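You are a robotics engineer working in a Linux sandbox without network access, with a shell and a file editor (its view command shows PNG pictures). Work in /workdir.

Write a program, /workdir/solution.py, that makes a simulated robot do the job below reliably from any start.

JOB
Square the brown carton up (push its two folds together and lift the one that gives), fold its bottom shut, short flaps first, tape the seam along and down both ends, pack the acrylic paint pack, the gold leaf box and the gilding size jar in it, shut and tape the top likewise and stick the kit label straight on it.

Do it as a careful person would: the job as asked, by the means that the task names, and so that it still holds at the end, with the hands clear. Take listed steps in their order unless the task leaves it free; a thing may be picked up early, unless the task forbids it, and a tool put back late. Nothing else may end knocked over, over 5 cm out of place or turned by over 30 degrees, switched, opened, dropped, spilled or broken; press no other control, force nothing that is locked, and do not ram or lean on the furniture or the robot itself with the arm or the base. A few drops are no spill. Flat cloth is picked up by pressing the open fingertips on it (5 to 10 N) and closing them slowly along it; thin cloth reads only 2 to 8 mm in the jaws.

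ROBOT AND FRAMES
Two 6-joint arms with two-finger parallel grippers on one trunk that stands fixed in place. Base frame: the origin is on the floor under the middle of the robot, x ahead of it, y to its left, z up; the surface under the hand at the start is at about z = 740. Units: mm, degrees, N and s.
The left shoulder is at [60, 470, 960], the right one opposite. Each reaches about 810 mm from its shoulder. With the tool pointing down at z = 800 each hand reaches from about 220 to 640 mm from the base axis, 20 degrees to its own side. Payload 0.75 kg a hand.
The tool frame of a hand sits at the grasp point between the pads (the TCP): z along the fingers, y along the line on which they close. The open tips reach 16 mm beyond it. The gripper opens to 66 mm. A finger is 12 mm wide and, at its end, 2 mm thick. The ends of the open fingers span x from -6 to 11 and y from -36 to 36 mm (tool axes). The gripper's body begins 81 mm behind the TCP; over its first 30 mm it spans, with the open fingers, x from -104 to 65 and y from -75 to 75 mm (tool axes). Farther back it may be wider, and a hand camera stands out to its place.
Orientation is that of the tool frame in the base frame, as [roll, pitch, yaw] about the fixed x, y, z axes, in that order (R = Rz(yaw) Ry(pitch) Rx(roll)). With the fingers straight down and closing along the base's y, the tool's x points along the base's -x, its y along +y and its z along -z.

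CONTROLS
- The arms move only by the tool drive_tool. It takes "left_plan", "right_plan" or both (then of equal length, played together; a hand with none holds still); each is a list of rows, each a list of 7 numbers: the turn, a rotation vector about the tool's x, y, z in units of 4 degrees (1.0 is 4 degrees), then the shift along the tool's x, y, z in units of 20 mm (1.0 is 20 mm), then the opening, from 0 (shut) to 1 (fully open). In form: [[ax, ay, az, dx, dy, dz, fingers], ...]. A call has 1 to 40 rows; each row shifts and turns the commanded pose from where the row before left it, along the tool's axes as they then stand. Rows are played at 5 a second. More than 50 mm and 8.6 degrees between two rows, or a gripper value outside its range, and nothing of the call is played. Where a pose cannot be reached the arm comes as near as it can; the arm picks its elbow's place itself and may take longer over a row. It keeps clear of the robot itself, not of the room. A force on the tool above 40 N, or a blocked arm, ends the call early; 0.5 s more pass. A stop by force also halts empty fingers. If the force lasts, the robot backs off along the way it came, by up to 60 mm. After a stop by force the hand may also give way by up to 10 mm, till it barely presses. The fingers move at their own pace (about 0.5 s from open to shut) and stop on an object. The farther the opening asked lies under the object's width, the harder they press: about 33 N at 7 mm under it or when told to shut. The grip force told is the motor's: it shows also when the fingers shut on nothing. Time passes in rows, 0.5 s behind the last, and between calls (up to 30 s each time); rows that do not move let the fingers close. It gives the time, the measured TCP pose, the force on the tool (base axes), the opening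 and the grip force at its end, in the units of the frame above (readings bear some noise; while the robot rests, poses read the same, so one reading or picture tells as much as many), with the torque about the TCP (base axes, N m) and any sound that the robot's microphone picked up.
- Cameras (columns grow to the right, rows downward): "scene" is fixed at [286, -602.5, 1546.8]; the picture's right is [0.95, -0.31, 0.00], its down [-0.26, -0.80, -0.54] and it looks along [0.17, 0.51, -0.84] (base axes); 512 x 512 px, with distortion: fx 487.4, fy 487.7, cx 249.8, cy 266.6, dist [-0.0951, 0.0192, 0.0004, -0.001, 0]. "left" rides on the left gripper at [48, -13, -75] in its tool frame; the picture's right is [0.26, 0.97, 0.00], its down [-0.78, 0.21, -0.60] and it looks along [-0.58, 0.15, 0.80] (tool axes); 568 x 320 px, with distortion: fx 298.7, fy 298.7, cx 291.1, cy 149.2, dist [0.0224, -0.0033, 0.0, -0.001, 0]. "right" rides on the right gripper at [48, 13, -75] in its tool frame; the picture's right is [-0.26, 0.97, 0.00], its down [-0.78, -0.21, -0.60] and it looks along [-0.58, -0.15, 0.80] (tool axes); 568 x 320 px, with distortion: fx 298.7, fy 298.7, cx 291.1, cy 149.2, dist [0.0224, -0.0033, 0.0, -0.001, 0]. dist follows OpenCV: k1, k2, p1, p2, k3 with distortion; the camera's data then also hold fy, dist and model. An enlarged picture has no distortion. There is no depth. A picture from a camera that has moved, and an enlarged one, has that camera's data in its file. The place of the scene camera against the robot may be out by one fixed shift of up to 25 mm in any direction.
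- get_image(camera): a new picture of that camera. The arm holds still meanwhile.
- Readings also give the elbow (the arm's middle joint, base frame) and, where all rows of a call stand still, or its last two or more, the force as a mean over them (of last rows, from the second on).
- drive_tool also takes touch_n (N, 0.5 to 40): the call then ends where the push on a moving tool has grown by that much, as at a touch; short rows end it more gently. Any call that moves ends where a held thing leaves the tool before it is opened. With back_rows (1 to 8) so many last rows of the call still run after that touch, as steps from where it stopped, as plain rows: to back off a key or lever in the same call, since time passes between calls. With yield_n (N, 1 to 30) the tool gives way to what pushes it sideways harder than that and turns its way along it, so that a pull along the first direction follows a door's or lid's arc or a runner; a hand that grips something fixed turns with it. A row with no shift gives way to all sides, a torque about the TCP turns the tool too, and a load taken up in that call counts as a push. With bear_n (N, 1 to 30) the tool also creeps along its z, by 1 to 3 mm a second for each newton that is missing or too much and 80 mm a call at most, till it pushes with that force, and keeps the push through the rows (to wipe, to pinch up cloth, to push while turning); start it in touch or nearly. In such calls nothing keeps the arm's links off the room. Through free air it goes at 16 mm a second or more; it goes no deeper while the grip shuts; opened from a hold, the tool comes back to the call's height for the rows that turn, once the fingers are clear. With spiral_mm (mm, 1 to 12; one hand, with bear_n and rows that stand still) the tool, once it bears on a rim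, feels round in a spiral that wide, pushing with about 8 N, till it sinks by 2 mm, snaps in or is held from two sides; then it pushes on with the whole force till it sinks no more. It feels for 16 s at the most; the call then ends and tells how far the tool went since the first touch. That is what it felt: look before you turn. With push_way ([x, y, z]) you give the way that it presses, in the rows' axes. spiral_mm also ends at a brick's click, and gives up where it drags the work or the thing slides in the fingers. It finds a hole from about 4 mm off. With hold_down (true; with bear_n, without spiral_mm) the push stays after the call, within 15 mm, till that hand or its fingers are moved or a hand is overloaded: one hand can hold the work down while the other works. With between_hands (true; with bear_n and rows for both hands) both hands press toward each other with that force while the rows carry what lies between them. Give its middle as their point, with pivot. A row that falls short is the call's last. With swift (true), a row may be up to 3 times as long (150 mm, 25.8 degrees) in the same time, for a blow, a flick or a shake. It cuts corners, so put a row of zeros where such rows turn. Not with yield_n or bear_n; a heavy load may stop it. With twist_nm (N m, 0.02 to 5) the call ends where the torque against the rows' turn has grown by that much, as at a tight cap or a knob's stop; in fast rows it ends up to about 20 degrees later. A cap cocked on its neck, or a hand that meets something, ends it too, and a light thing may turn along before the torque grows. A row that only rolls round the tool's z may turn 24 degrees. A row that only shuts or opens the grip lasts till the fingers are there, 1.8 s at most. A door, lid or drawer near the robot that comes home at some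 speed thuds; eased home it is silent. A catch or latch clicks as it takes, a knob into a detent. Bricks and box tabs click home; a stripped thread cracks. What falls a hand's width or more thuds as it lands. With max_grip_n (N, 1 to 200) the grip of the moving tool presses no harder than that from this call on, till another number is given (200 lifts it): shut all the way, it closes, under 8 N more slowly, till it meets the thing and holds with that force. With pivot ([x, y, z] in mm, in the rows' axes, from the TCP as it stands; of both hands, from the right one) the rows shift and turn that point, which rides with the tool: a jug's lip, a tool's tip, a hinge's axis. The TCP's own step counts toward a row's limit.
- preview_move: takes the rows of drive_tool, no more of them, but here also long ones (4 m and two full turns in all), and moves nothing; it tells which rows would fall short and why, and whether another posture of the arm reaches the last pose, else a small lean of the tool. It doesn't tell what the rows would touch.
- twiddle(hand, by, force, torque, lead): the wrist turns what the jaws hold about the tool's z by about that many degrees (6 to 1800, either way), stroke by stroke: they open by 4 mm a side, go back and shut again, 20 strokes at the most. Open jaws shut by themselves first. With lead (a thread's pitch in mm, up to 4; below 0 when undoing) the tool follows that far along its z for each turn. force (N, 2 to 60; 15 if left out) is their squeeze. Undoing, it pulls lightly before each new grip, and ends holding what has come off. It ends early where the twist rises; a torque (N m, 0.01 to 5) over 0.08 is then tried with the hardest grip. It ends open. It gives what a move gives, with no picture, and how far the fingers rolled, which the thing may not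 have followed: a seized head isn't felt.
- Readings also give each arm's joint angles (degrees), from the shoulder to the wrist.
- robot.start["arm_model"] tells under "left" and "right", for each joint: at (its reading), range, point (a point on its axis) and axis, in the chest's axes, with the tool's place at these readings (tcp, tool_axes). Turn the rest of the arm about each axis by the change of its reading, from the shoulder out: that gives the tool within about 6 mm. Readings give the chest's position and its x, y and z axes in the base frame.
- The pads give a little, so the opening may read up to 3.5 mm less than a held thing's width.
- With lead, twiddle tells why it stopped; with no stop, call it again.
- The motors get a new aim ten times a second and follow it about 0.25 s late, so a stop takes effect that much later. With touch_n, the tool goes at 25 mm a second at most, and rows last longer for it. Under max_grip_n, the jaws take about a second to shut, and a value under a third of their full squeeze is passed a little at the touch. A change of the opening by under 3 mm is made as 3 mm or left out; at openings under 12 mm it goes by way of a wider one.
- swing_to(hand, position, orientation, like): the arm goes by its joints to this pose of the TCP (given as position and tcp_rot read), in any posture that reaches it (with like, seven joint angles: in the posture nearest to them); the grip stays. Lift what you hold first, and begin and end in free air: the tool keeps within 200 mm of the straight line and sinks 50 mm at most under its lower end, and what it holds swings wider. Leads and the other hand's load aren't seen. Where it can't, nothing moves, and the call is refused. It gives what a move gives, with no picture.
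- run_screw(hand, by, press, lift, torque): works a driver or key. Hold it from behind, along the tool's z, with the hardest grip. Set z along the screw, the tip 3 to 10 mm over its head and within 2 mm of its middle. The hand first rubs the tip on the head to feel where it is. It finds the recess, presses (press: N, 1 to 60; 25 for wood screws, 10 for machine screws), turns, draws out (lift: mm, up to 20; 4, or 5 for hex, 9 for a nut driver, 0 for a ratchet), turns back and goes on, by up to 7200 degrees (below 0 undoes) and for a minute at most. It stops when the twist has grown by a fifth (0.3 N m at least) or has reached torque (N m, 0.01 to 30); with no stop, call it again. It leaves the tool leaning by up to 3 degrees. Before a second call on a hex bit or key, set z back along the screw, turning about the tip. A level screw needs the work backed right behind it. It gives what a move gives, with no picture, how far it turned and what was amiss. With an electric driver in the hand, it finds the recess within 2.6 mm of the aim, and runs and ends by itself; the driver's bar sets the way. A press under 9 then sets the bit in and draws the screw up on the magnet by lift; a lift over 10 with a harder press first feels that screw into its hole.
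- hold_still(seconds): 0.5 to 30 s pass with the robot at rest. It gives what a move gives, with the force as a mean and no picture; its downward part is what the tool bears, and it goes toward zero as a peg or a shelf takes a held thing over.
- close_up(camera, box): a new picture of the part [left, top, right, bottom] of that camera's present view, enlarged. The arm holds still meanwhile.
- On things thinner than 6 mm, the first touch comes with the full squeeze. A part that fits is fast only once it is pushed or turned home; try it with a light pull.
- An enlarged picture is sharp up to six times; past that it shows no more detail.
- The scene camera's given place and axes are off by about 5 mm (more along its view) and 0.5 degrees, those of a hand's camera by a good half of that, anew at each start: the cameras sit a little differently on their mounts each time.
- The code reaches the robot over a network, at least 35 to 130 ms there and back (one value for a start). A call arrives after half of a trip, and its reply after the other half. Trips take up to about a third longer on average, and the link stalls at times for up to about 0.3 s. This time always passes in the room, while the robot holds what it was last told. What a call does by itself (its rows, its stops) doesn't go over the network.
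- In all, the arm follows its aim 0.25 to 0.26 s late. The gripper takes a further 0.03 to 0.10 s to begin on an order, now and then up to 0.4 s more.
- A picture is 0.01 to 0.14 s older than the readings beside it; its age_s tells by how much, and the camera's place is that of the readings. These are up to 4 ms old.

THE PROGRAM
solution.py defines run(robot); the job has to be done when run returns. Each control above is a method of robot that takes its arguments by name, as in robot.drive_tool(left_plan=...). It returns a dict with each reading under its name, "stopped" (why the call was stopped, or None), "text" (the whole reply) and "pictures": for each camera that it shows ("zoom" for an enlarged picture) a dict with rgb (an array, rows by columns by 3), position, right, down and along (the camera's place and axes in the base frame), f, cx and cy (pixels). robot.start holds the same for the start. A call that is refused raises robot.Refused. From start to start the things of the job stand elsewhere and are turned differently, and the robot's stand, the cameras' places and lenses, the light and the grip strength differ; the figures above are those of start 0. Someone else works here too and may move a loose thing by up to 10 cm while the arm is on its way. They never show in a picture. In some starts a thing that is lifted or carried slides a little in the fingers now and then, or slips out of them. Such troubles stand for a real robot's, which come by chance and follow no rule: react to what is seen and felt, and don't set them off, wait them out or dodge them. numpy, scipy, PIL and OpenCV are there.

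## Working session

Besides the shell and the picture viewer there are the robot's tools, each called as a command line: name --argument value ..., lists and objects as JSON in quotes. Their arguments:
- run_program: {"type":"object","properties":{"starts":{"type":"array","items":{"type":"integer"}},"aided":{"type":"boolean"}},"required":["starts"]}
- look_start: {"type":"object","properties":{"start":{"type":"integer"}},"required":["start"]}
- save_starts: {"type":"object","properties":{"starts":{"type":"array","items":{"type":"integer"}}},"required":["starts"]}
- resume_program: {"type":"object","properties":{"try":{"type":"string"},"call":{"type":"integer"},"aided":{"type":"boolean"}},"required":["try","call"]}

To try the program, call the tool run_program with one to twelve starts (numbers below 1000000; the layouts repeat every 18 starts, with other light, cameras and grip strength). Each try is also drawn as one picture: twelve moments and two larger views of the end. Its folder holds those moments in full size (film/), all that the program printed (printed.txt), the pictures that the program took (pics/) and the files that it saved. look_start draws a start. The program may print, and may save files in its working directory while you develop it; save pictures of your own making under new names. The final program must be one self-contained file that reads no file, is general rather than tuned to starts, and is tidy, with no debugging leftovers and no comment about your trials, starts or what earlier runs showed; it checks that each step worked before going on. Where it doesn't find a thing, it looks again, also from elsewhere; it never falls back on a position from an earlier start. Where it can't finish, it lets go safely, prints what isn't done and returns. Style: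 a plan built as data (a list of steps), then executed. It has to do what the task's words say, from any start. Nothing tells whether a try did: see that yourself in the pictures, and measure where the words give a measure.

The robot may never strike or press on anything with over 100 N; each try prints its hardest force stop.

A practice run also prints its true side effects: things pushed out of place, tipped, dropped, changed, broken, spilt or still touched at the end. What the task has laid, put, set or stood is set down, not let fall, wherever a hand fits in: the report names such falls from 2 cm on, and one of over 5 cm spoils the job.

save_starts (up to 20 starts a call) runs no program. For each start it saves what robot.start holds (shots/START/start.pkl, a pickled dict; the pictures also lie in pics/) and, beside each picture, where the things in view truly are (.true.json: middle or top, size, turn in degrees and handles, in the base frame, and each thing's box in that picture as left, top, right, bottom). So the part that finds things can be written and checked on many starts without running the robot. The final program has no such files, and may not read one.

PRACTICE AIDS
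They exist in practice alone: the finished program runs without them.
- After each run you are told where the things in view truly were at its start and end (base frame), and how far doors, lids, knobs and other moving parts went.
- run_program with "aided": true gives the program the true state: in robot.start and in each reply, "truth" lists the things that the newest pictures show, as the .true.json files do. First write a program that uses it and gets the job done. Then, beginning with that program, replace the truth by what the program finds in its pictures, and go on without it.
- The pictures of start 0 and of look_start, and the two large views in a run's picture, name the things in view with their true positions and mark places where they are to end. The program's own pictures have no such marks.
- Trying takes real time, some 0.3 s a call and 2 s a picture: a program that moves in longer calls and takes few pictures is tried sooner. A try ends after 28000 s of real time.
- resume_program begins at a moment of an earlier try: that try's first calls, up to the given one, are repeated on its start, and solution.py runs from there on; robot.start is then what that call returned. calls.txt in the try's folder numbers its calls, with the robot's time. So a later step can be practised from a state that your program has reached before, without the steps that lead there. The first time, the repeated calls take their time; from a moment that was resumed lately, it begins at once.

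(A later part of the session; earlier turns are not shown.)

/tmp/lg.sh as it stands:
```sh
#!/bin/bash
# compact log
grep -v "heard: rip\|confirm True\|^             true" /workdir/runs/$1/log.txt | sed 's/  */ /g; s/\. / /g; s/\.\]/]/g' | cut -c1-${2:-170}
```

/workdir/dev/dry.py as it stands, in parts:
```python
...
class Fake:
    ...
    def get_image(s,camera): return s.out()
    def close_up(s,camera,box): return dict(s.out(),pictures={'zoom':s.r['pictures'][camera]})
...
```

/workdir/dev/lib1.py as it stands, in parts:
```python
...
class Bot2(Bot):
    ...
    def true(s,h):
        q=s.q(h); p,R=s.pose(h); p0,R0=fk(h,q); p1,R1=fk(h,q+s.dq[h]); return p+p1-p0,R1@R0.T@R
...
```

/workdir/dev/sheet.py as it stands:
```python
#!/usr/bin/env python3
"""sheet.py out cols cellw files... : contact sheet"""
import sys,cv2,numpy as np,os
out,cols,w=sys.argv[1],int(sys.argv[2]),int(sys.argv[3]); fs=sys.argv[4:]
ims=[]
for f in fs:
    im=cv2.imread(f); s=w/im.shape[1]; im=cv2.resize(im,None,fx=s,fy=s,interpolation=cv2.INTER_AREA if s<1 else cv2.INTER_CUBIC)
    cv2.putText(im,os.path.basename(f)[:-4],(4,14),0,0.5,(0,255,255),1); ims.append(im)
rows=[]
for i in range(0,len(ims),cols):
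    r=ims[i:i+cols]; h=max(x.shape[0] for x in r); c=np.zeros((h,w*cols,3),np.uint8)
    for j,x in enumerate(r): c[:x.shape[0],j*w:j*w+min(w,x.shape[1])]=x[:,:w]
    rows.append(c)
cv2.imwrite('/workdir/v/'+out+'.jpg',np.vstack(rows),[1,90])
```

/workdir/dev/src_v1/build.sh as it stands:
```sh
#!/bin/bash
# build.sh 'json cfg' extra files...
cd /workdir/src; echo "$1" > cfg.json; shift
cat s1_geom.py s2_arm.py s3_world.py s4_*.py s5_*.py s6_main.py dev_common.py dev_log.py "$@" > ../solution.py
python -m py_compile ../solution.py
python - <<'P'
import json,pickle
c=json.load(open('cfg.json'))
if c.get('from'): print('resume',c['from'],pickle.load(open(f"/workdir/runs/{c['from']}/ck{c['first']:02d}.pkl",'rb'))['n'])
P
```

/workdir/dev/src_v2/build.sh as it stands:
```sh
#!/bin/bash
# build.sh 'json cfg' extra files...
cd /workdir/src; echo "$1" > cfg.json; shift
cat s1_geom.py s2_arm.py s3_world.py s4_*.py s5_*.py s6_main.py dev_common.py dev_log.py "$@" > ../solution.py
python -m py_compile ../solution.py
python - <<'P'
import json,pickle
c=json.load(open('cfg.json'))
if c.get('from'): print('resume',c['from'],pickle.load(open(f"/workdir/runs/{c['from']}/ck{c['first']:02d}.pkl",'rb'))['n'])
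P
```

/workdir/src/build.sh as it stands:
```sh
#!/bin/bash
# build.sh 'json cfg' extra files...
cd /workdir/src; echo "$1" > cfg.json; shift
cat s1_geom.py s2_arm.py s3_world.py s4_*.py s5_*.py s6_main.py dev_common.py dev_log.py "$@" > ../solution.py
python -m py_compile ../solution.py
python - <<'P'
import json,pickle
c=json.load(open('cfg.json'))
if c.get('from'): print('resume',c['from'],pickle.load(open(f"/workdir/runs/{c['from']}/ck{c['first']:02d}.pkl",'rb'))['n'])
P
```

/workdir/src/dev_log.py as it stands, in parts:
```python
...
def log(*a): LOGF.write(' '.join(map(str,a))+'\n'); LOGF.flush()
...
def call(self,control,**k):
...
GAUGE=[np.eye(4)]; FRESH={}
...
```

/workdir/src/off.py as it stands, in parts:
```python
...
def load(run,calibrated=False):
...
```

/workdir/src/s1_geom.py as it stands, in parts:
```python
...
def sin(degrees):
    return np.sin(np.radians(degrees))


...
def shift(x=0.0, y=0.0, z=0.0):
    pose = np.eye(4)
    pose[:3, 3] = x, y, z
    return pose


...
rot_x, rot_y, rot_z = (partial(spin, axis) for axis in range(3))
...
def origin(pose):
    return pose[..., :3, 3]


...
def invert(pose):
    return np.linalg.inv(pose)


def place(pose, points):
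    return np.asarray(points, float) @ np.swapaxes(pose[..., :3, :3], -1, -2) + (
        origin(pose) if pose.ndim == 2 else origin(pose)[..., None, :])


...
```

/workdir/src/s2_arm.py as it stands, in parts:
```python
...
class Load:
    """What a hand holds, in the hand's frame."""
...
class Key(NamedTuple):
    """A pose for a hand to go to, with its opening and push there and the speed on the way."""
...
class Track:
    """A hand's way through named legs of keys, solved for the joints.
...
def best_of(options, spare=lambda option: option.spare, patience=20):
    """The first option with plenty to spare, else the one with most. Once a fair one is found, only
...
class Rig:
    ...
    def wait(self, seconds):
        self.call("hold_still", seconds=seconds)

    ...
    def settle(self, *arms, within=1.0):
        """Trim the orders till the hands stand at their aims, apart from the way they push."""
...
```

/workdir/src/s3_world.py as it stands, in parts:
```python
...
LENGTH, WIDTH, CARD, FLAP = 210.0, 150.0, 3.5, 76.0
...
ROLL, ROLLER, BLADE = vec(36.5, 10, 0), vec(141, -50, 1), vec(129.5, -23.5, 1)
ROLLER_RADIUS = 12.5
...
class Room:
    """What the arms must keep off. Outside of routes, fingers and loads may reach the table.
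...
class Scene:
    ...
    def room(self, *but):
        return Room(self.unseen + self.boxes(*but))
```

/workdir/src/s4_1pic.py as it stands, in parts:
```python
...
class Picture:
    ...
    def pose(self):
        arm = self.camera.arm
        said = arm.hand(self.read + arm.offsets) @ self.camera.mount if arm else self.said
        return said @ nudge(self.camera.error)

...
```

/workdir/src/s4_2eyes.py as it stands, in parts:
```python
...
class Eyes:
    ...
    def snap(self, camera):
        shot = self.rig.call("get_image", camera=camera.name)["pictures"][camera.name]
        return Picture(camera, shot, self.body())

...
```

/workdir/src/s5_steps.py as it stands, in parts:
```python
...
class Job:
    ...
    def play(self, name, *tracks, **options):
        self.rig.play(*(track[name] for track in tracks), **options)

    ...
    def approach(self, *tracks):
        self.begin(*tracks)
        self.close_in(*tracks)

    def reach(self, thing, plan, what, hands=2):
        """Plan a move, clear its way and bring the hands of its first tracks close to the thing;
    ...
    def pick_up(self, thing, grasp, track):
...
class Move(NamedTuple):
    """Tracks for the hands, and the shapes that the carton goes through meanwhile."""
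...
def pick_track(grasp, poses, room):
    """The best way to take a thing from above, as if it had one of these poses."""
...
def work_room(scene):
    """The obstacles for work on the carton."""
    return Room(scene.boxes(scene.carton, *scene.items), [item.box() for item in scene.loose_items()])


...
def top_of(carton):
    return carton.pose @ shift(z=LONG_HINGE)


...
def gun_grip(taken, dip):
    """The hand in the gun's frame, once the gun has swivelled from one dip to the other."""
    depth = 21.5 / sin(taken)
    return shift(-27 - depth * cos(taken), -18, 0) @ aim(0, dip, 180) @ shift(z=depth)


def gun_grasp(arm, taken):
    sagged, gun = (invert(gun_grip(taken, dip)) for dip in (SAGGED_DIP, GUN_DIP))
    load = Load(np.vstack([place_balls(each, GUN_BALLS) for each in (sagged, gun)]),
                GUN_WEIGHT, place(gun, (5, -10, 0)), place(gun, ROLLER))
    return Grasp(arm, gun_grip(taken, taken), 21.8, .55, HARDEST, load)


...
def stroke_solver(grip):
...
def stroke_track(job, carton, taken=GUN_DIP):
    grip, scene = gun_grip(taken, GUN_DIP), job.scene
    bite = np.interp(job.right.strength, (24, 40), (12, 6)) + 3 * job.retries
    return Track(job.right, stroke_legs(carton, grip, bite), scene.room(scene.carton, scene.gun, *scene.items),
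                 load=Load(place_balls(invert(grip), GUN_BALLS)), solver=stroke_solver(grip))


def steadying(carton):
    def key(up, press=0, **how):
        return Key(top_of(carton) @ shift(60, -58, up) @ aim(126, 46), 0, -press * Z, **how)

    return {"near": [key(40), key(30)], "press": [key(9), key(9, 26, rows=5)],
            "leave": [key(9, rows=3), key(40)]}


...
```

```bash
cd /workdir/runs; ls | tail -8; /tmp/lg.sh 076_start36 200 | sed -n '/== 17/,$p' | head -70; echo; /tmp/lg.sh 077_start36 200 | head -50; ls 077_start36 | head -40
```

```text
071_start36
072_start36
073_start36
074_start36
075_start36
076_start36
077_start36
078_start36
== 17 tape the top (call 569, t 1229, real 459)
 570 confirm False [140/174 d0.8 n1 p2] tape gun [ 465.5 -552.7] 34 err [-0.6 -0.7] -0.8
 572 find None [133/170 d0.9 n6 p2] tape gun [ 465.5 -552.4] 34 err [-0.6 -0.4] -0.8
 585 lift r [ 453 -580 826] e[-0.6 1.9 -1.7] r0.6 F[ 3 -1 -9] w21.8
 592 seat r [ 372 -315 988] e[-0.1 -0.4 -4.3] r0.8 F[-8 0 -5] w21.8
 593 round r [ 494 -303 963] e[-1.2 -0.9 -3 ] r0.4 F[-8 -2 -3] w21.8
 heard: snap
 599 start r [ 406 -167 1034] e[ 4 -2.2 3.9] r0.7 F[-3 -7 3] w21.8
 600 away l [ 334 -108 897] e[-2 0.3 -4.3] r0.6 F[ 0 1 -6] w63.1
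 604 press l [383 -79 851] e[ 0.1 0.5 -1.1] r0.8 F[ 5 -8 14] w0.0
 607 finish r [252 60 904] e[ 3.9 -2.1 4.7] r0.9 F[-3 5 0] w24.0
 608 cut r [306 -19 980] e[ 2.5 0.7 11.1] r2.5 F[-1 17 -1] w23.8
 heard: snap
 614 down r [ 455 -583 750] e[ 1.8 -0.2 1 ] r0.6 F[-5 3 4] w21.8
 617 find None [360/406 d0.4 n36 p3] up [ 399.9 -159.5 792.2] az 144.9 tilt 0 sh 91 fl [54 90 90 90] [90 90 90 90]
!! Setback at 'tape the top': the tape does not cover the seam and both ends
 true [[539.0, 113.0, 815.0], -102.0, 0]
 632 away r [ 366 -398 1034] e[-2.5 2.8 0.3] r0.3 F[-1 1 -5] w65.9
 633 away l [247 -6 966] e[ 0.8 0.3 -1.8] r0.2 F[ 0 1 -6] w65.9
 633 find None [369/412 d0.5 n14 p3] up [ 399.5 -159.7 792.2] az 145.1 tilt 0 sh 91 fl [53 90 47 90] [90 90 90 90]
 636 find None [372/413 d0.5 n1 p3] up [ 399.2 -158 792.2] az 145.1 tilt 0 sh 92 fl [54 90 48 90] [90 90 90 90]
 639 find None [369/413 d0.5 n1 p3] up [ 399.1 -158 792.2] az 145.1 tilt 0 sh 92 fl [53 90 48 90] [90 90 90 90]
== 16 fold the long top flaps (call 642, t 1384, real 722)
 658 fold l [ 315 -131 859] e[-0.7 -0.5 1.5] r0.7 F[-3 2 4] w2.6
 665 fold r [ 488 -182 873] e[3.7 0.9 7.5] r0.8 F[4 2 6] w4.6
 673 catch l [ 343 -129 875] e[-4.6 -4.7 5.3] r0.8 F[-1 -2 4] w65.9
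 675 press l [ 344 -123 851] e[-5.8 -1.7 -0.8] r0.8 F[ 4 -11 7] w53.4
 675 find None [118/136 d0.7 n14 p3] up [ 401.8 -165.5 792.2] az 142.9 tilt 0 sh 91 fl [90 90 90 90] [90 90 90 90]
== 17 tape the top (call 678, t 1448, real 792)
 679 confirm False [142/185 d0.8 n1 p3] tape gun [ 469.2 -552 ] 34 err [-1 0] -0.2
 682 find None [139/180 d0.8 n6 p3] tape gun [ 469.3 -551.9] 34 err [-0.9 0.1] -0.3
 699 lift r [ 453 -579 826] e[-3.4 3.1 -1.4] r0.6 F[ 0 0 -10] w21.8
 706 seat r [ 454 -311 990] e[ 1 -2.9 -2.9] r1.1 F[-4 -2 -5] w21.8
 707 round r [ 565 -260 964] e[-2.1 -1.9 -2.2] r0.8 F[-10 -2 -3] w21.8
 heard: snap
 713 start r [ 433 -158 1036] e[ 0.3 -1.1 5.2] r0.9 F[9 3 0] w21.8
 714 away l [ 346 -123 900] e[-3.3 -1.8 -1.9] r0.4 F[-1 1 -5] w63.4
 721 press l [391 -82 851] e[ 1.7 1.4 -0.8] r0.6 F[ 2 -5 12] w0.0
 heard: snap, rip
 724 finish r [222 5 902] e[ 5 -1.1 2.4] r1.1 F[-3 4 0] w24.4
 heard: snap
 725 cut r [293 -50 977] e[-3.4 3.9 8.1] r2.4 F[-3 14 -2] w25.0
 733 down r [ 457 -582 749] e[-0.2 0.3 0.1] r0.4 F[-5 4 3] w21.8
 736 find None [101/114 d1.1 n31 p2] up [ 431.9 -156.1 792.2] az 160.2 tilt 0 sh 92 fl [53 90 90 90] [90 90 90 90]
!! Setback at 'tape the top': the tape does not cover the seam and both ends
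 true [[539.0, 113.0, 815.0], -102.0, 0]
enough

== 17 tape the top (call 569, t 0, real 173)
 570 confirm False [137/175 d0.8 n1 p2] tape gun [ 465.2 -552.5] 34 err [-0.9 -0.6] -0.6
 572 find None [139/176 d0.9 n6 p2] tape gun [ 465.4 -552.5] 34 err [-0.8 -0.5] -0.6
 587 lift r [ 452 -584 825] e[-0.8 -1.1 -2.3] r0.4 F[ 2 -1 -10] w21.8
 594 seat r [ 373 -316 988] e[ 0.6 -1.8 -4.3] r0.5 F[-7 0 -4] w21.8
 true up [ 368.4 -157.2 792.2] az 124.3 tilt 0 sh 91 fl [90 90 90 90] [90 90 90 0]
 596 round r [ 496 -306 962] e[ 0.7 -3.2 -3.5] r0.3 F[-8 -2 -3] w21.8
 true up [ 368.4 -157.2 792.2] az 124.3 tilt 0 sh 91 fl [90 90 90 90] [90 90 90 0]
 602 start r [ 472 -267 964] e[-3.7 5.2 -1.8] r2.2 F[ 7 -2 -7] w24.2
 true up [ 368.4 -157.2 792.2] az 124.3 tilt 0 sh 91 fl [90 90 90 90] [90 90 90 0]
 heard: snap, rip, rip
 604 start r [ 467 -263 1022] e[-2.4 1.6 -2.3] r1.6 F[ 0 1 -8] w23.3
 true up [ 368.4 -156.9 792.2] az 124.4 tilt 0 sh 91 fl [90 90 90 90] [90 90 90 0]
 606 start r [ 466 -263 1032] e[-0.2 -2.5 -1.2] r1.1 F[ 1 0 -8] w21.8
 true up [ 368.4 -156.8 792.2] az 124.4 tilt 0 sh 91 fl [90 90 90 90] [90 90 90 0]
 608 start r [ 462 -255 1034] e[ 2.5 -5.3 3.8] r0.9 F[8 0 2] w21.8
 true up [ 368.4 -156.8 792.3] az 124.4 tilt 0 sh 91 fl [90 90 90 90] [90 90 90 0]
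 610 start r [ 407 -168 1034] e[ 4.7 -3.1 4.2] r0.7 F[-2 -6 4] w21.8
 true up [ 368.4 -156.8 792.3] az 124.4 tilt 0 sh 91 fl [90 90 90 90] [90 90 90 0]
 612 away l [ 333 -108 896] e[-2.9 0.3 -5.3] r0.8 F[-1 0 -5] w63.0
 619 press l [385 -78 851] e[ 2.3 0.8 -1.1] r0.2 F[ 1 -1 14] w0.0
 heard: snap, rip
 622 finish r [254 59 901] e[ 6.3 -3.6 1.2] r1.5 F[-3 4 0] w24.4
 623 cut r [308 -21 977] e[ 4.7 -1.5 8.4] r1.8 F[-2 12 1] w25.1
enough
calls.txt
film
film.png
log.txt
look_0570_confirm.jpg
look_0572_find.jpg
look_0575_confirm.jpg
look_0582_confirm.jpg
pics
printed.txt
snap_0595_seat.jpg
snap_0597_round.jpg
snap_0603_start.jpg
snap_0605_start.jpg
snap_0607_start.jpg
snap_0609_start.jpg
snap_0611_start.jpg
solution.py
start.pkl
```

```bash
cd /workdir; python dev/sheet.py a 4 400 runs/077_start36/snap_0595_seat.jpg runs/077_start36/snap_0597_round.jpg runs/077_start36/snap_0603_start.jpg runs/077_start36/snap_0605_start.jpg runs/077_start36/snap_0607_start.jpg runs/077_start36/snap_0609_start.jpg runs/077_start36/snap_0611_start.jpg runs/078_start36/peek.jpg; ls runs/078_start36 runs/077_start36/pics | head -40; python - <<'P'
import json,glob
for f in glob.glob('/workdir/shots/0/pics/*.true.json')[:1]+glob.glob('/workdir/shots/8/pics/*scene*.true.json')[:1]:
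    for t in json.load(open(f))['things']:
        if 'gun' in t['name'] or 'tape' in t['name'] or 'label' in t['name']: print(t)
P
```

```text
runs/077_start36/pics:
629_right.json
629_right.png
631_zoom.json
631_zoom.png
632_right.json
632_right.png
633_zoom.json
633_zoom.png
634_right.json
634_right.png
636_zoom.json
636_zoom.png
637_right.json
637_right.png
643_zoom.json
643_zoom.png
644_right.json
644_right.png
655_zoom.json
655_zoom.png
657_zoom.json
657_zoom.png
663_zoom.json
663_zoom.png
665_zoom.json
665_zoom.png
667_zoom.json
667_zoom.png
670_zoom.json
670_zoom.png
672_zoom.json
672_zoom.png

runs/078_start36:
calls.txt
film
film.png
peek.jpg
pics
{'name': 'kit label', 'centre': [539.0, 114.0, 815.0], 'size': [76.0, 114.0, 0.0], 'yaw': -102.0, 'tilt': 0, 'foot_top_z': [814.0, 816.0], 'box': [229, 136, 286, 165]}
{'name': 'label feeder', 'centre': [564.0, 108.0, 777.0], 'size': [120.0, 118.0, 75.0], 'yaw': -102.0, 'tilt': 0, 'foot_top_z': [740.0, 815.0], 'box': [239, 130, 301, 195]}
{'name': 'kit label', 'centre': [555.0, 140.0, 815.0], 'size': [76.0, 114.0, 0.0], 'yaw': -90.0, 'tilt': 0, 'foot_top_z': [814.0, 816.0], 'box': [212, 195, 267, 218]}
{'name': 'label feeder', 'centre': [581.0, 140.0, 777.0], 'size': [120.0, 118.0, 75.0], 'yaw': -90.0, 'tilt': 0, 'foot_top_z': [740.0, 815.0], 'box': [220, 190, 281, 247]}
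```

View /workdir/v/a.jpg

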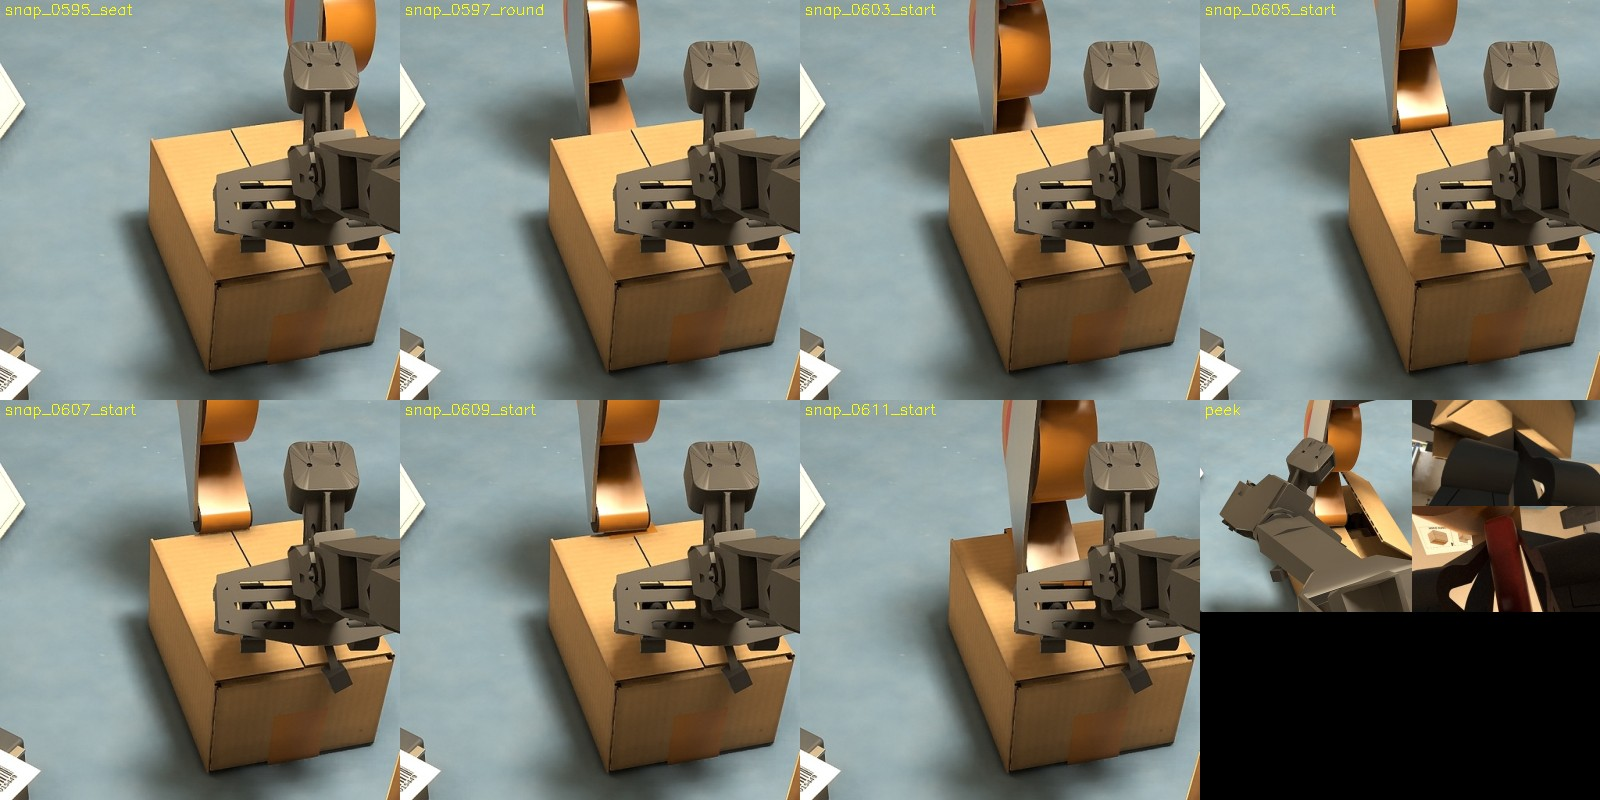

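```bash
cd /workdir; cat /tmp/peek.py; sed -n '583,610p' runs/076_start36/calls.txt | cut -c1-150
```

```text
import cv2,numpy as np
def run(robot):
    r=robot.close_up(camera='scene',box=[200,90,380,270]); ims=[r['pictures']['zoom']['rgb']]
    for t in r.get('truth') or []:
        if 'gun' in t['name']: print(t)
    for h in('left','right'): ims.append(robot.get_image(camera=h)['pictures'][h]['rgb'])
    cv2.imwrite('peek.jpg',np.hstack([ims[0],cv2.resize(np.vstack(ims[1:]),(454,512))])[...,::-1])
583 1249.1 s drive_tool
584 1251.5 s drive_tool
585 1253.2 s drive_tool
586 1261.0 s drive_tool
587 1262.4 s drive_tool
588 1263.2 s drive_tool
589 1263.9 s drive_tool
590 1264.7 s drive_tool
591 1265.5 s drive_tool
592 1268.8 s drive_tool
593 1272.0 s drive_tool
594 1272.8 s drive_tool
595 1273.5 s drive_tool
596 1274.3 s drive_tool
597 1275.1 s drive_tool
598 1283.6 s drive_tool
599 1285.4 s drive_tool
600 1287.3 s drive_tool
601 1292.7 s drive_tool
602 1293.6 s drive_tool
603 1294.4 s drive_tool
604 1296.4 s drive_tool
605 1305.0 s drive_tool
606 1313.5 s drive_tool
607 1315.7 s drive_tool
608 1322.2 s drive_tool
609 1325.4 s drive_tool
610 1334.6 s drive_tool
```

```bash
cd /workdir; cat > /tmp/e1.py <<'E'
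def gun_state(job,tag):
    r=job.rig.call('get_image',camera='scene'); a=job.right
    cv2.imwrite(f'snap_{NCALL[0]:04d}_{tag}.jpg',r['pictures']['scene']['rgb'][...,::-1])
    cv2.imwrite(f'snap_{NCALL[0]:04d}_{tag}_r.jpg',job.rig.call('get_image',camera='right')['pictures']['right']['rgb'][...,::-1])
    for t in r['truth']:
        if 'tape gun' in t['name']:
            G=a.pose@invert(gun_grip(GUN_DIP,GUN_DIP))
            f=lambda p: place(invert(G),place(GAUGE[0],p))
            log('     ',tag,'centre',f(t['centre']),'tilt',t['tilt'],'want',round(np.degrees(np.arccos(G[2,2])),1),{k:v for k,v in t.items() if k not in('name','centre','box','tilt')} if tag=='lift' else '')
def experiment(job):
    scene, gun = job.scene, job.scene.gun
    def option(taken):
        grasp = gun_grasp(job.right, taken)
        handle = shift(*origin(grasp.pose))
        askew = (gun.pose @ handle @ rot_z(turn) @ invert(handle) for turn in (0, 6, -6, 12, -12))
        return Move((pick_track(grasp, askew, scene.room(gun)), stroke_track(job, scene.carton, taken)), grasp=grasp)
    move = job.reach(gun, lambda: best_of(map(option, (GUN_DIP, 50, 46))), "tape the seam", hands=1)
    fetch, stroke = move.tracks
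    job.pick_up(gun, move.grasp, fetch)
    gun_state(job,'lift')
    job.approach(stroke); gun_state(job,'near')
    job.play("seat", stroke); gun_state(job,'seat')
    job.play("round", stroke); gun_state(job,'round')
    job.rig.settle(job.right); gun_state(job,'settled')
    job.rig.wait(10); gun_state(job,'waited')
    leg=stroke['start']
    for i in range(len(leg.stretches)):
        job.rig.play(leg._replace(stretches=leg.stretches[i:i+1])); gun_state(job,f'start{i}')
E
cd src; ./build.sh '{"from":"076_start36","first":17,"upto":17}' /tmp/e1.py
```

```text
resume 076_start36 569
```

resume_program --try "076_start36" --call 569 --aided true

```text
start 36: the program ran to its end; ended at 1299 s after 68 calls; force stops 0; side effects: kit carton back top is still touched; kit carton front top is still touched; kit gun is still touched; picture: runs/079_start36/film.png
truly, at the start (base frame, mm): brown carton middle [408.0, -153.0, 742.0], turned -72.0 degrees; acrylic paint pack middle [326.0, 235.0, 754.0], turned -7.0 degrees; brown carton inside top [366.0, -167.0, 818.0], turned -72.0 degrees; gold leaf box middle [314.0, 109.0, 756.0], turned 82.0 degrees; gilding size jar middle [406.0, 82.0, 760.0], turned -163.0 degrees; kit label middle [539.0, 113.0, 815.0], turned -102.0 degrees; brown carton left bottom flap middle [318.0, -151.0, 748.0], turned to 0.0 degrees (shut 90.0, open 0.0); brown carton front bottom flap middle [324.0, -181.0, 742.0], turned to 0.0 degrees (shut 90.0, open 0.0); brown carton left wall middle [399.0, -125.0, 748.0], turned to 2.0 degrees (shut 90.0, open 0.0); brown carton left top flap middle [480.0, -98.0, 748.0], turned to 0.0 degrees (shut 90.0, open 0.0); brown carton front top flap middle [493.0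, -126.0, 742.0], turned to 0.0 degrees (shut 90.0, open 0.0); brown carton back bottom flap middle [370.0, -323.0, 751.0], turned to 0.0 degrees (shut 90.0, open 0.0); brown carton back wall middle [455.0, -296.0, 751.0], turned to 178.0 degrees (shut 90.0, open 0.0); brown carton back top flap middle [539.0, -268.0, 751.0], turned to 0.0 degrees (shut 90.0, open 0.0); label feeder middle [564.0, 108.0, 777.0], turned -102.0 degrees
truly, at the end (base frame, mm): brown carton middle [431.0, -113.0, 792.0], turned -56.0 degrees; kit label middle [539.0, 113.0, 815.0], turned -102.0 degrees; brown carton left top flap middle [329.0, -100.0, 839.0], turned to 90.0 degrees (shut 90.0, open 0.0); red tape gun middle [398.0, -191.0, 1001.0], turned -29.0 degrees; brown carton left wall middle [307.0, -69.0, 792.0], turned to 89.3 degrees (shut 90.0, open 0.0); brown carton front top flap middle [399.0, -134.0, 843.0], turned to 90.3 degrees (shut 90.0, open 0.0); brown carton back top flap middle [336.0, -179.0, 843.0], turned to 90.3 degrees (shut 90.0, open 0.0); brown carton back wall middle [305.0, -201.0, 792.0], turned to 90.7 degrees (shut 90.0, open 0.0); brown carton right top flap middle [406.0, -214.0, 839.0], turned to 90.0 degrees (shut 90.0, open 0.0); brown carton right wall middle [428.0, -245.0, 792.0], turned to 89.3 degrees (shut 90.0, open 0.0); label feeder middle [564.0, 108.0, 777.0], turned -102.0 degrees; leaflet middle [787.0, -136.0, 873.0], turned -87.0 degrees
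truly, parts that move: brown carton left bottom flap turns from 90 (shut) to 0 (open) degrees: 0 at the start, 0 to 0 on the way, 0 at the end; brown carton front bottom flap turns from 90 (shut) to 0 (open) degrees: 0 at the start, 0 to 0 on the way, 0 at the end; brown carton left wall turns from 90 (shut) to 0 (open) degrees: 2 at the start, 2 to 89.3 on the way, 89.3 at the end; brown carton left top flap turns from 90 (shut) to 0 (open) degrees: 0 at the start, 0 to 90 on the way, 90 at the end; brown carton front top flap turns from 90 (shut) to 0 (open) degrees: 0 at the start, 0 to 90.3 on the way, 90.3 at the end; brown carton back bottom flap turns from 90 (shut) to 0 (open) degrees: 0 at the start, 0 to 0 on the way, 0 at the end; brown carton back wall turns from 90 (shut) to 0 (open) degrees: 178 at the start, 90.7 to 178 on the way, 90.7 at the end; brown carton back top flap turns from 90 (shut) to 0 (open) degrees: 0 at the start, 0 to 90.3 on the way, 90.3 at the end
```

```bash
/tmp/lg.sh 079_start36 300
```

```text
 570 confirm False [140/175 d0.8 n1 p2] tape gun [ 465.4 -552.8] 34 err [-0.7 -0.8] -0.7
 572 find None [142/177 d0.8 n6 p2] tape gun [ 465.5 -552.8] 34 err [-0.6 -0.8] -0.7
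 587 lift r [ 450 -580 822] e[-2.8 2.5 -5.6] r0.7 F[ 0 0 -10] w21.8
 lift centre [ 4.4 -0.5 -5.2] tilt 4 want 8.9 {'size': [307.0, 125.0, 58.0], 'yaw': 35.0, 'foot_top_z': [801.0, 884.0], 'handles': [[398.0, -615.0, 850.0]]}
 near centre [ 3.7 -1 -7.4] tilt 102 want 89.5 
 598 seat r [ 372 -315 989] e[ 0 -0.9 -2.8] r0.7 F[-8 0 -6] w21.8
 seat centre [ 1.2 -1.2 -0.7] tilt 89 want 89.5 
 601 round r [ 498 -305 962] e[ 2 -2 -3.4] r0.4 F[-8 -1 -5] w21.8
 round centre [ 2 -1 0.4] tilt 89 want 89.6 
 settled centre [ 2 -1.1 -0.7] tilt 90 want 90.0 
 waited centre [ 1.5 -1 -0.3] tilt 89 want 89.6 
 611 start r [ 484 -286 966] e[-0.4 0.2 0.6] r0.1 F[10 1 -5] w21.8
 start0 centre [ 2.8 -0.4 -0.4] tilt 90 want 90.0 
 614 start r [ 472 -267 966] e[-3.2 5.1 0.2] r1.9 F[10 -4 -8] w24.2
 start1 centre [ 1.6 3.7 -1.1] tilt 90 want 89.9 
 617 start r [ 463 -257 1006] e[-4.5 4.6 -3.7] r2.3 F[ 4 -4 -8] w24.2
 start2 centre [ 1.5 3.9 -1.4] tilt 89 want 89.1 
 620 start r [ 466 -261 1024] e[-3.7 4.2 0.4] r1.0 F[ 1 0 -7] w23.2
 start3 centre [ 3.7 2.3 -1.7] tilt 91 want 89.9 
 623 start r [ 464 -258 1031] e[-4.4 5.1 0.7] r1.2 F[-1 2 -7] w21.8
 start4 centre [ 6.3 -0.8 -1.2] tilt 92 want 90.1 
 626 start r [ 464 -257 1031] e[-2.8 2.9 -2.3] r1.0 F[ 0 1 -10] w21.8
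 start5 centre [ 5.8 -0.6 -1.3] tilt 92 want 89.8 
 629 start r [ 462 -255 1032] e[-1.5 1.5 -0.8] r0.5 F[10 2 -4] w21.8
 start6 centre [ 6.1 -1 -1.8] tilt 92 want 89.8 
 632 start r [ 458 -249 1032] e[-1.2 0.7 2.3] r0.3 F[7 1 2] w21.8
 start7 centre [ 5.8 -1.4 -1.2] tilt 92 want 90.1 
 635 start r [ 403 -166 1033] e[ 1.1 -0.8 2.7] r0.3 F[-3 -5 3] w21.8
 start8 centre [ 5.9 -0.9 -1.8] tilt 92 want 90.0 
end 637 real 112
```

```bash
cd /workdir/runs; for r in 074_start36 075_start36 076_start36 077_start36 079_start36; do echo "--- $r"; grep -n "heard\| start \| finish \| cut \|== .* tape" $r/log.txt | cut -c1-120 | sed 's/  */ /g' | head -24; done; grep -l "snap" */log.txt | tr '\n' ' '
```

```text
--- 074_start36
1:== 6 tape the bottom (call 231, t 0, real 0)
7: heard: rip, rip, rip, rip
8: heard: rip
9: 259 start r [ 414 -135 1107] e[ 8.8 -8. 5.9] r2.4 F[-1 -3 3] w26.0
11: heard: rip
13: heard: rip, rip, rip, rip
14: heard: rip, rip
15: 267 finish r [275 104 974] e[ 2.9 -4. 1.6] r1.3 F[-3 14 -3] w25.3
16: heard: snap
17: 268 cut r [ 319 22 1050] e[ 0.1 -1.6 10.6] r1.4 F[-2 15 3] w25.7
--- 075_start36
--- 076_start36
31:== 17 tape the top (call 569, t 1229, real 459)
39: heard: rip, rip, rip
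40: heard: snap
41: 599 start r [ 406 -167 1034] e[ 4. -2.2 3.9] r0.7 F[-3 -7 3] w21.8
44: heard: rip
45: heard: rip, snap, rip
46: 607 finish r [252 60 904] e[ 3.9 -2.1 4.7] r0.9 F[-3 5 0] w24.0
47: heard: rip
48: 608 cut r [306 -19 980] e[ 2.5 0.7 11.1] r2.5 F[-1 17 -1] w23.8
49: heard: snap
74:== 17 tape the top (call 678, t 1448, real 792)
82: heard: rip, snap, rip, snap, rip, rip
83: heard: snap
84: 713 start r [ 433 -158 1036] e[ 0.3 -1.1 5.2] r0.9 F[9 3 0] w21.8
87: heard: rip
88: heard: snap, rip
89: 724 finish r [222 5 902] e[ 5. -1.1 2.4] r1.1 F[-3 4 0] w24.4
90: heard: snap
91: 725 cut r [293 -50 977] e[-3.4 3.9 8.1] r2.4 F[-3 14 -2] w25.0
--- 077_start36
1:== 17 tape the top (call 569, t 0, real 173)
11: heard: rip, snap, rip
12: 602 start r [ 472 -267 964] e[-3.7 5.2 -1.8] r2.2 F[ 7 -2 -7] w24.2
14: heard: snap, rip, rip
15: 604 start r [ 467 -263 1022] e[-2.4 1.6 -2.3] r1.6 F[ 0 1 -8] w23.3
17: 606 start r [ 466 -263 1032] e[-0.2 -2.5 -1.2] r1.1 F[ 1 0 -8] w21.8
19: heard: rip
20: 608 start r [ 462 -255 1034] e[ 2.5 -5.3 3.8] r0.9 F[8 0 2] w21.8
22: heard: rip, rip
23: 610 start r [ 407 -168 1034] e[ 4.7 -3.1 4.2] r0.7 F[-2 -6 4] w21.8
27: heard: rip, rip, rip, rip
28: heard: rip, rip
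29: heard: snap, rip
30: 622 finish r [254 59 901] e[ 6.3 -3.6 1.2] r1.5 F[-3 4 0] w24.4
31: heard: rip, snap
32: 623 cut r [308 -21 977] e[ 4.7 -1.5 8.4] r1.8 F[-2 12 1] w25.1
--- 079_start36
14: 611 start r [ 484 -286 966] e[-0.4 0.2 0.6] r0.1 F[10 1 -5] w21.8
16: heard: rip
17: 614 start r [ 472 -267 966] e[-3.2 5.1 0.2] r1.9 F[10 -4 -8] w24.2
19: heard: rip, rip
20: 617 start r [ 463 -257 1006] e[-4.5 4.6 -3.7] r2.3 F[ 4 -4 -8] w24.2
22: 620 start r [ 466 -261 1024] e[-3.7 4.2 0.4] r1.0 F[ 1 0 -7] w23.2
24: 623 start r [ 464 -258 1031] e[-4.4 5.1 0.7] r1.2 F[-1 2 -7] w21.8
26: 626 start r [ 464 -257 1031] e[-2.8 2.9 -2.3] r1.0 F[ 0 1 -10] w21.8
28: 629 start r [ 462 -255 1032] e[-1.5 1.5 -0.8] r0.5 F[10 2 -4] w21.8
30: heard: rip
31: 632 start r [ 458 -249 1032] e[-1.2 0.7 2.3] r0.3 F[7 1 2] w21.8
33: heard: rip, rip
34: 635 start r [ 403 -166 1033] e[ 1.1 -0.8 2.7] r0.3 F[-3 -5 3] w21.8
050_start13/log.txt 055_start13/log.txt 060_start36/log.txt 068_start36/log.txt 069_start36/log.txt 070_start36/log.txt 071_start36/log.txt 072_start36/log.txt 073_start36/log.txt 074_start36/log.txt 076_start36/log.txt 077_start36/log.txt 
```

```bash
cd /workdir; cat > solution.py <<'E'
import cv2,numpy as np
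def run(robot):
    r=robot.close_up(camera='scene',box=[200,90,380,270]); ims=[r['pictures']['zoom']['rgb']]
    for t in r.get('truth') or []:
        if 'gun' in t['name']: print(t, r.get('right_position'), r.get('right_tcp_rot'), r.get('right_gripper_width'))
    for h in('left','right'): ims.append(robot.get_image(camera=h)['pictures'][h]['rgb'])
    cv2.imwrite('peek.jpg',np.hstack([ims[0],cv2.resize(np.vstack(ims[1:]),(454,512))])[...,::-1])
E
cp solution.py /tmp/peek.py
```

```text
(no output)
```

resume_program --try "076_start36" --call 597 --aided true

```text
start 36: the program ran to its end; ended at 1275 s after 3 calls; force stops 0; side effects: kit carton back top is still touched; kit carton front top is still touched; kit gun is still touched; picture: runs/080_start36/film.png
truly, at the start (base frame, mm): brown carton middle [408.0, -153.0, 742.0], turned -72.0 degrees; acrylic paint pack middle [326.0, 235.0, 754.0], turned -7.0 degrees; brown carton inside top [366.0, -167.0, 818.0], turned -72.0 degrees; gold leaf box middle [314.0, 109.0, 756.0], turned 82.0 degrees; gilding size jar middle [406.0, 82.0, 760.0], turned -163.0 degrees; kit label middle [539.0, 113.0, 815.0], turned -102.0 degrees; brown carton left bottom flap middle [318.0, -151.0, 748.0], turned to 0.0 degrees (shut 90.0, open 0.0); brown carton front bottom flap middle [324.0, -181.0, 742.0], turned to 0.0 degrees (shut 90.0, open 0.0); brown carton left wall middle [399.0, -125.0, 748.0], turned to 2.0 degrees (shut 90.0, open 0.0); brown carton left top flap middle [480.0, -98.0, 748.0], turned to 0.0 degrees (shut 90.0, open 0.0); brown carton front top flap middle [493.0, -126.0, 742.0], turned to 0.0 degrees (shut 90.0, open 0.0); brown carton back bottom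 flap middle [370.0, -323.0, 751.0], turned to 0.0 degrees (shut 90.0, open 0.0); brown carton back wall middle [455.0, -296.0, 751.0], turned to 178.0 degrees (shut 90.0, open 0.0); brown carton back top flap middle [539.0, -268.0, 751.0], turned to 0.0 degrees (shut 90.0, open 0.0); label feeder middle [564.0, 108.0, 777.0], turned -102.0 degrees
truly, at the end (base frame, mm): brown carton middle [431.0, -113.0, 792.0], turned -56.0 degrees; acrylic paint pack middle [346.0, -125.0, 761.0], turned -144.0 degrees; kit label middle [539.0, 113.0, 815.0], turned -102.0 degrees; brown carton left top flap middle [330.0, -100.0, 839.0], turned to 89.7 degrees (shut 90.0, open 0.0); red tape gun middle [485.0, -324.0, 935.0], turned 132.0 degrees; brown carton left wall middle [308.0, -69.0, 792.0], turned to 89.3 degrees (shut 90.0, open 0.0); brown carton front top flap middle [400.0, -135.0, 843.0], turned to 90.0 degrees (shut 90.0, open 0.0); brown carton back top flap middle [337.0, -180.0, 843.0], turned to 90.0 degrees (shut 90.0, open 0.0); brown carton back wall middle [305.0, -201.0, 792.0], turned to 90.7 degrees (shut 90.0, open 0.0); brown carton right top flap middle [407.0, -214.0, 839.0], turned to 89.7 degrees (shut 90.0, open 0.0); brown carton right wall middle [428.0, -246.0, 792.0], turned to 89.3 degrees (shut 90.0, open 0.0); label feeder middle [564.0, 108.0, 777.0], turned -102.0 degrees; leaflet middle [787.0, -136.0, 873.0], turned -87.0 degrees
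truly, parts that move: brown carton left bottom flap turns from 90 (shut) to 0 (open) degrees: 0 at the start, 0 to 0 on the way, 0 at the end; brown carton front bottom flap turns from 90 (shut) to 0 (open) degrees: 0 at the start, 0 to 0 on the way, 0 at the end; brown carton left wall turns from 90 (shut) to 0 (open) degrees: 2 at the start, 2 to 89.3 on the way, 89.3 at the end; brown carton left top flap turns from 90 (shut) to 0 (open) degrees: 0 at the start, 0 to 89.7 on the way, 89.7 at the end; brown carton front top flap turns from 90 (shut) to 0 (open) degrees: 0 at the start, 0 to 90 on the way, 90 at the end; brown carton back bottom flap turns from 90 (shut) to 0 (open) degrees: 0 at the start, 0 to 0 on the way, 0 at the end; brown carton back wall turns from 90 (shut) to 0 (open) degrees: 178 at the start, 90.7 to 178 on the way, 90.7 at the end; brown carton back top flap turns from 90 (shut) to 0 (open) degrees: 0 at the start, 0 to 90 on the way, 90 at the end
{'name': 'red tape gun', 'centre': [485.0, -323.0, 935.0], 'size': [307.0, 125.0, 58.0], 'yaw': 131.0, 'tilt': 89, 'foot_top_z': [777.0, 1094.0], 'handles': [[481.0, -315.0, 1030.0]]} None None None
```

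resume_program --try "076_start36" --call 598 --aided true

```text
start 36: the program ran to its end; ended at 1284 s after 3 calls; force stops 0; side effects: kit carton back top is still touched; kit carton front top is still touched; kit gun is still touched; picture: runs/081_start36/film.png
truly, at the start (base frame, mm): brown carton middle [408.0, -153.0, 742.0], turned -72.0 degrees; acrylic paint pack middle [326.0, 235.0, 754.0], turned -7.0 degrees; brown carton inside top [366.0, -167.0, 818.0], turned -72.0 degrees; gold leaf box middle [314.0, 109.0, 756.0], turned 82.0 degrees; gilding size jar middle [406.0, 82.0, 760.0], turned -163.0 degrees; kit label middle [539.0, 113.0, 815.0], turned -102.0 degrees; brown carton left bottom flap middle [318.0, -151.0, 748.0], turned to 0.0 degrees (shut 90.0, open 0.0); brown carton front bottom flap middle [324.0, -181.0, 742.0], turned to 0.0 degrees (shut 90.0, open 0.0); brown carton left wall middle [399.0, -125.0, 748.0], turned to 2.0 degrees (shut 90.0, open 0.0); brown carton left top flap middle [480.0, -98.0, 748.0], turned to 0.0 degrees (shut 90.0, open 0.0); brown carton front top flap middle [493.0, -126.0, 742.0], turned to 0.0 degrees (shut 90.0, open 0.0); brown carton back bottom flap middle [370.0, -323.0, 751.0], turned to 0.0 degrees (shut 90.0, open 0.0); brown carton back wall middle [455.0, -296.0, 751.0], turned to 178.0 degrees (shut 90.0, open 0.0); brown carton back top flap middle [539.0, -268.0, 751.0], turned to 0.0 degrees (shut 90.0, open 0.0); label feeder middle [564.0, 108.0, 777.0], turned -102.0 degrees
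truly, at the end (base frame, mm): brown carton middle [431.0, -113.0, 792.0], turned -56.0 degrees; acrylic paint pack middle [346.0, -124.0, 761.0], turned -144.0 degrees; kit label middle [539.0, 113.0, 815.0], turned -102.0 degrees; brown carton left top flap middle [329.0, -100.0, 839.0], turned to 90.0 degrees (shut 90.0, open 0.0); red tape gun middle [425.0, -231.0, 1001.0], turned 9.0 degrees; brown carton left wall middle [308.0, -69.0, 792.0], turned to 89.3 degrees (shut 90.0, open 0.0); brown carton front top flap middle [399.0, -134.0, 843.0], turned to 90.3 degrees (shut 90.0, open 0.0); brown carton back top flap middle [336.0, -179.0, 843.0], turned to 90.3 degrees (shut 90.0, open 0.0); brown carton back wall middle [305.0, -201.0, 792.0], turned to 90.7 degrees (shut 90.0, open 0.0); brown carton right top flap middle [406.0, -214.0, 839.0], turned to 90.0 degrees (shut 90.0, open 0.0); brown carton right wall middle [428.0, -245.0, 792.0], turned to 89.3 degrees (shut 90.0, open 0.0); label feeder middle [564.0, 108.0, 777.0], turned -102.0 degrees; leaflet middle [787.0, -136.0, 873.0], turned -87.0 degrees
truly, parts that move: brown carton left bottom flap turns from 90 (shut) to 0 (open) degrees: 0 at the start, 0 to 0 on the way, 0 at the end; brown carton front bottom flap turns from 90 (shut) to 0 (open) degrees: 0 at the start, 0 to 0 on the way, 0 at the end; brown carton left wall turns from 90 (shut) to 0 (open) degrees: 2 at the start, 2 to 89.3 on the way, 89.3 at the end; brown carton left top flap turns from 90 (shut) to 0 (open) degrees: 0 at the start, 0 to 90 on the way, 90 at the end; brown carton front top flap turns from 90 (shut) to 0 (open) degrees: 0 at the start, 0 to 90.3 on the way, 90.3 at the end; brown carton back bottom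 flap turns from 90 (shut) to 0 (open) degrees: 0 at the start, 0 to 0 on the way, 0 at the end; brown carton back wall turns from 90 (shut) to 0 (open) degrees: 178 at the start, 90.7 to 178 on the way, 90.7 at the end; brown carton back top flap turns from 90 (shut) to 0 (open) degrees: 0 at the start, 0 to 90.3 on the way, 90.3 at the end
{'name': 'red tape gun', 'centre': [425.0, -231.0, 1001.0], 'size': [307.0, 125.0, 58.0], 'yaw': 9.0, 'tilt': 95, 'foot_top_z': [843.0, 1159.0], 'handles': [[406.0, -218.0, 1093.0]]} None None None
```

```bash
cd /workdir; cat runs/08[01]_start36/printed.txt; python dev/sheet.py a 2 800 runs/080_start36/peek.jpg runs/081_start36/peek.jpg runs/079_start36/snap_*_near_r.jpg runs/079_start36/snap_*_seat_r.jpg
```

```text
{'name': 'red tape gun', 'centre': [485.0, -323.0, 935.0], 'size': [307.0, 125.0, 58.0], 'yaw': 131.0, 'tilt': 89, 'foot_top_z': [777.0, 1094.0], 'handles': [[481.0, -315.0, 1030.0]]} None None None
{'name': 'red tape gun', 'centre': [425.0, -231.0, 1001.0], 'size': [307.0, 125.0, 58.0], 'yaw': 9.0, 'tilt': 95, 'foot_top_z': [843.0, 1159.0], 'handles': [[406.0, -218.0, 1093.0]]} None None None
```

View /workdir/v/a.jpg

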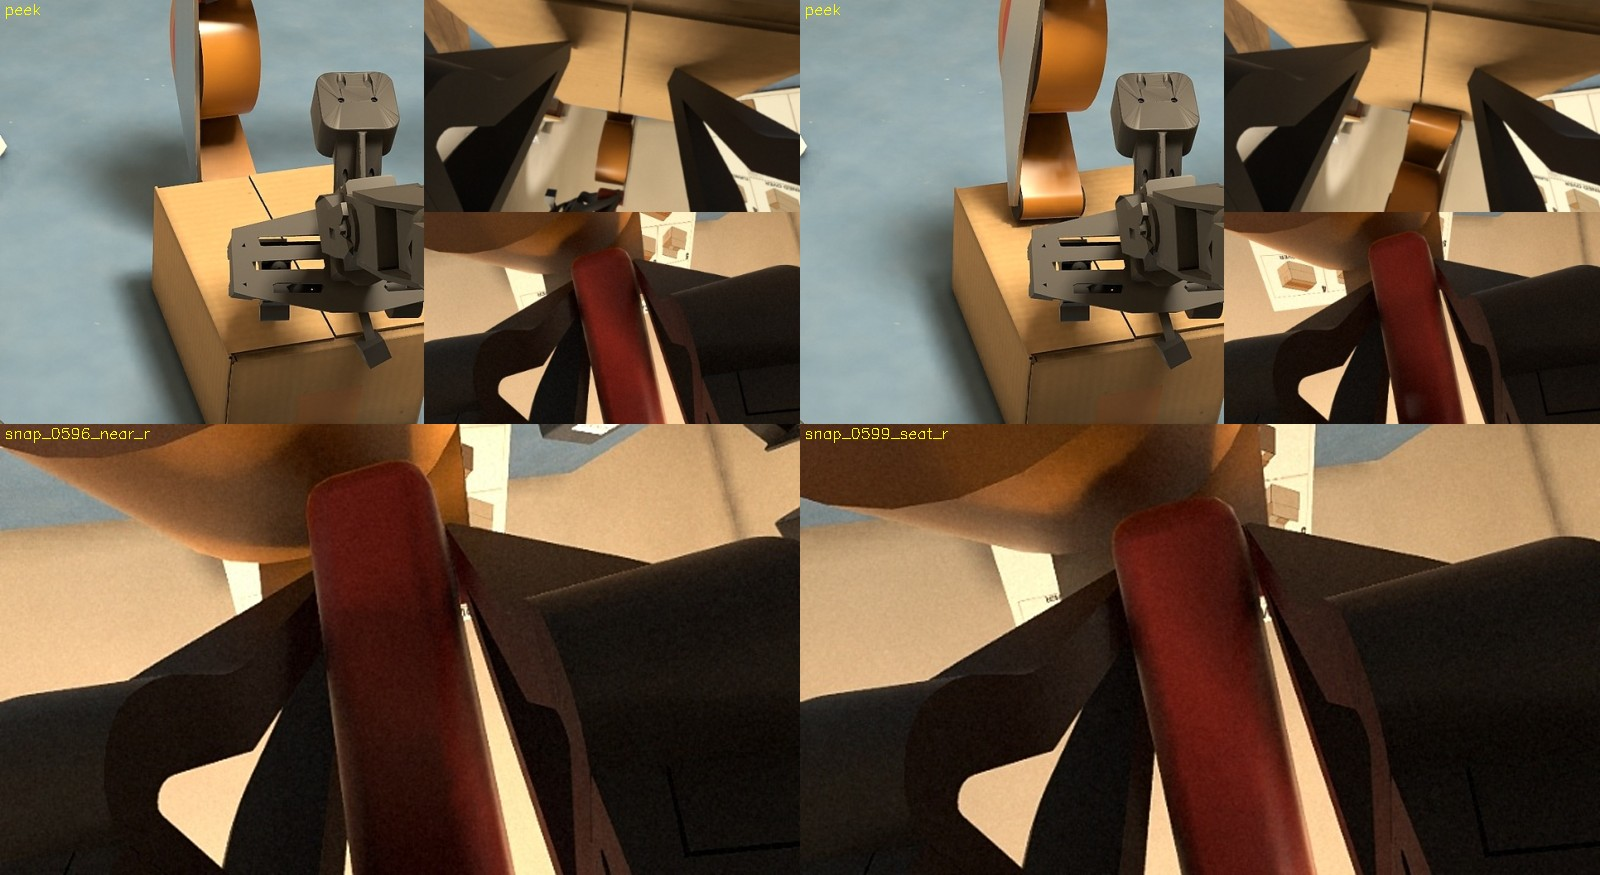

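```bash
cd /workdir; cat > /tmp/e2.py <<'E'
def fetch_gun(job):
    scene, gun = job.scene, job.scene.gun
    def option(taken):
        grasp = gun_grasp(job.right, taken)
        handle = shift(*origin(grasp.pose))
        askew = (gun.pose @ handle @ rot_z(turn) @ invert(handle) for turn in (0, 6, -6, 12, -12))
        return Move((pick_track(grasp, askew, scene.room(gun)), stroke_track(job, scene.carton, taken)), grasp=grasp)
    move = job.reach(gun, lambda: best_of(map(option, (GUN_DIP, 50, 46))), "tape the seam", hands=1)
    fetch, stroke = move.tracks
    job.pick_up(gun, move.grasp, fetch)
    job.approach(stroke); job.play("seat", stroke); job.play("round", stroke)
def experiment(job):
    scene=job.scene; carton=scene.carton
    steady=Track(job.left, steadying(carton), work_room(scene)); job.approach(steady); job.play('press',steady)
    fetch_gun(job)
    grip=gun_grip(GUN_DIP,GUN_DIP); top=top_of(carton)@shift(z=CARD/2)
    def key(along, up=0, press=0, tilt=0, across=50, **how):
        gun = top @ shift(along, across, up+ROLLER_RADIUS+24*abs(sin(tilt))) @ rot_x(tilt) @ rot_y(94) @ rot_x(-90) @ shift(*-ROLLER)
        return Key(gun @ grip, 0, top[:3, :3] @ (0, 0, -press), **how)
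    legs={'near':[key(-150,40),key(-95,25)],'a':[key(-95,0,0,pace=5),key(-95,0,8,rows=3),key(-70,0,8,pace=5)]}
    x=-70
    for h in (8,18,35):
        legs[f'hop{h}']=[key(x,h,pace=4),key(x,h,rows=2)]
        legs[f'on{h}']=[key(x,0,pace=4),key(x,0,8,rows=3),key(x+22,0,8,pace=5)]; x+=22
    legs['air']=[key(x,8,pace=4),key(x+30,8,pace=4)]; x+=30
    legs['on']=[key(x,0,pace=4),key(x,0,8,rows=3),key(x+25,0,8,pace=5)]; x+=25
    legs['off']=[key(x,30,pace=4)]
    t=Track(job.right,legs,Room([]),load=Load(),solver=stroke_solver(grip)); log('spare',t.spare)
    job.approach(t)
    for n in list(legs)[1:]:
        job.play(n,t); snap(job.rig,n)
E
cd src; ./build.sh '{"from":"074_start36","first":7,"upto":7,"zoom":[200,70,370,240],"watch":["red tape gun"]}' /tmp/e2.py
```

```text
resume 074_start36 294
```

```bash
cd /workdir; python - <<'P'
import pickle
print(pickle.load(open('runs/074_start36/ck07.pkl','rb'))['n'])
P
```

```text
294
```

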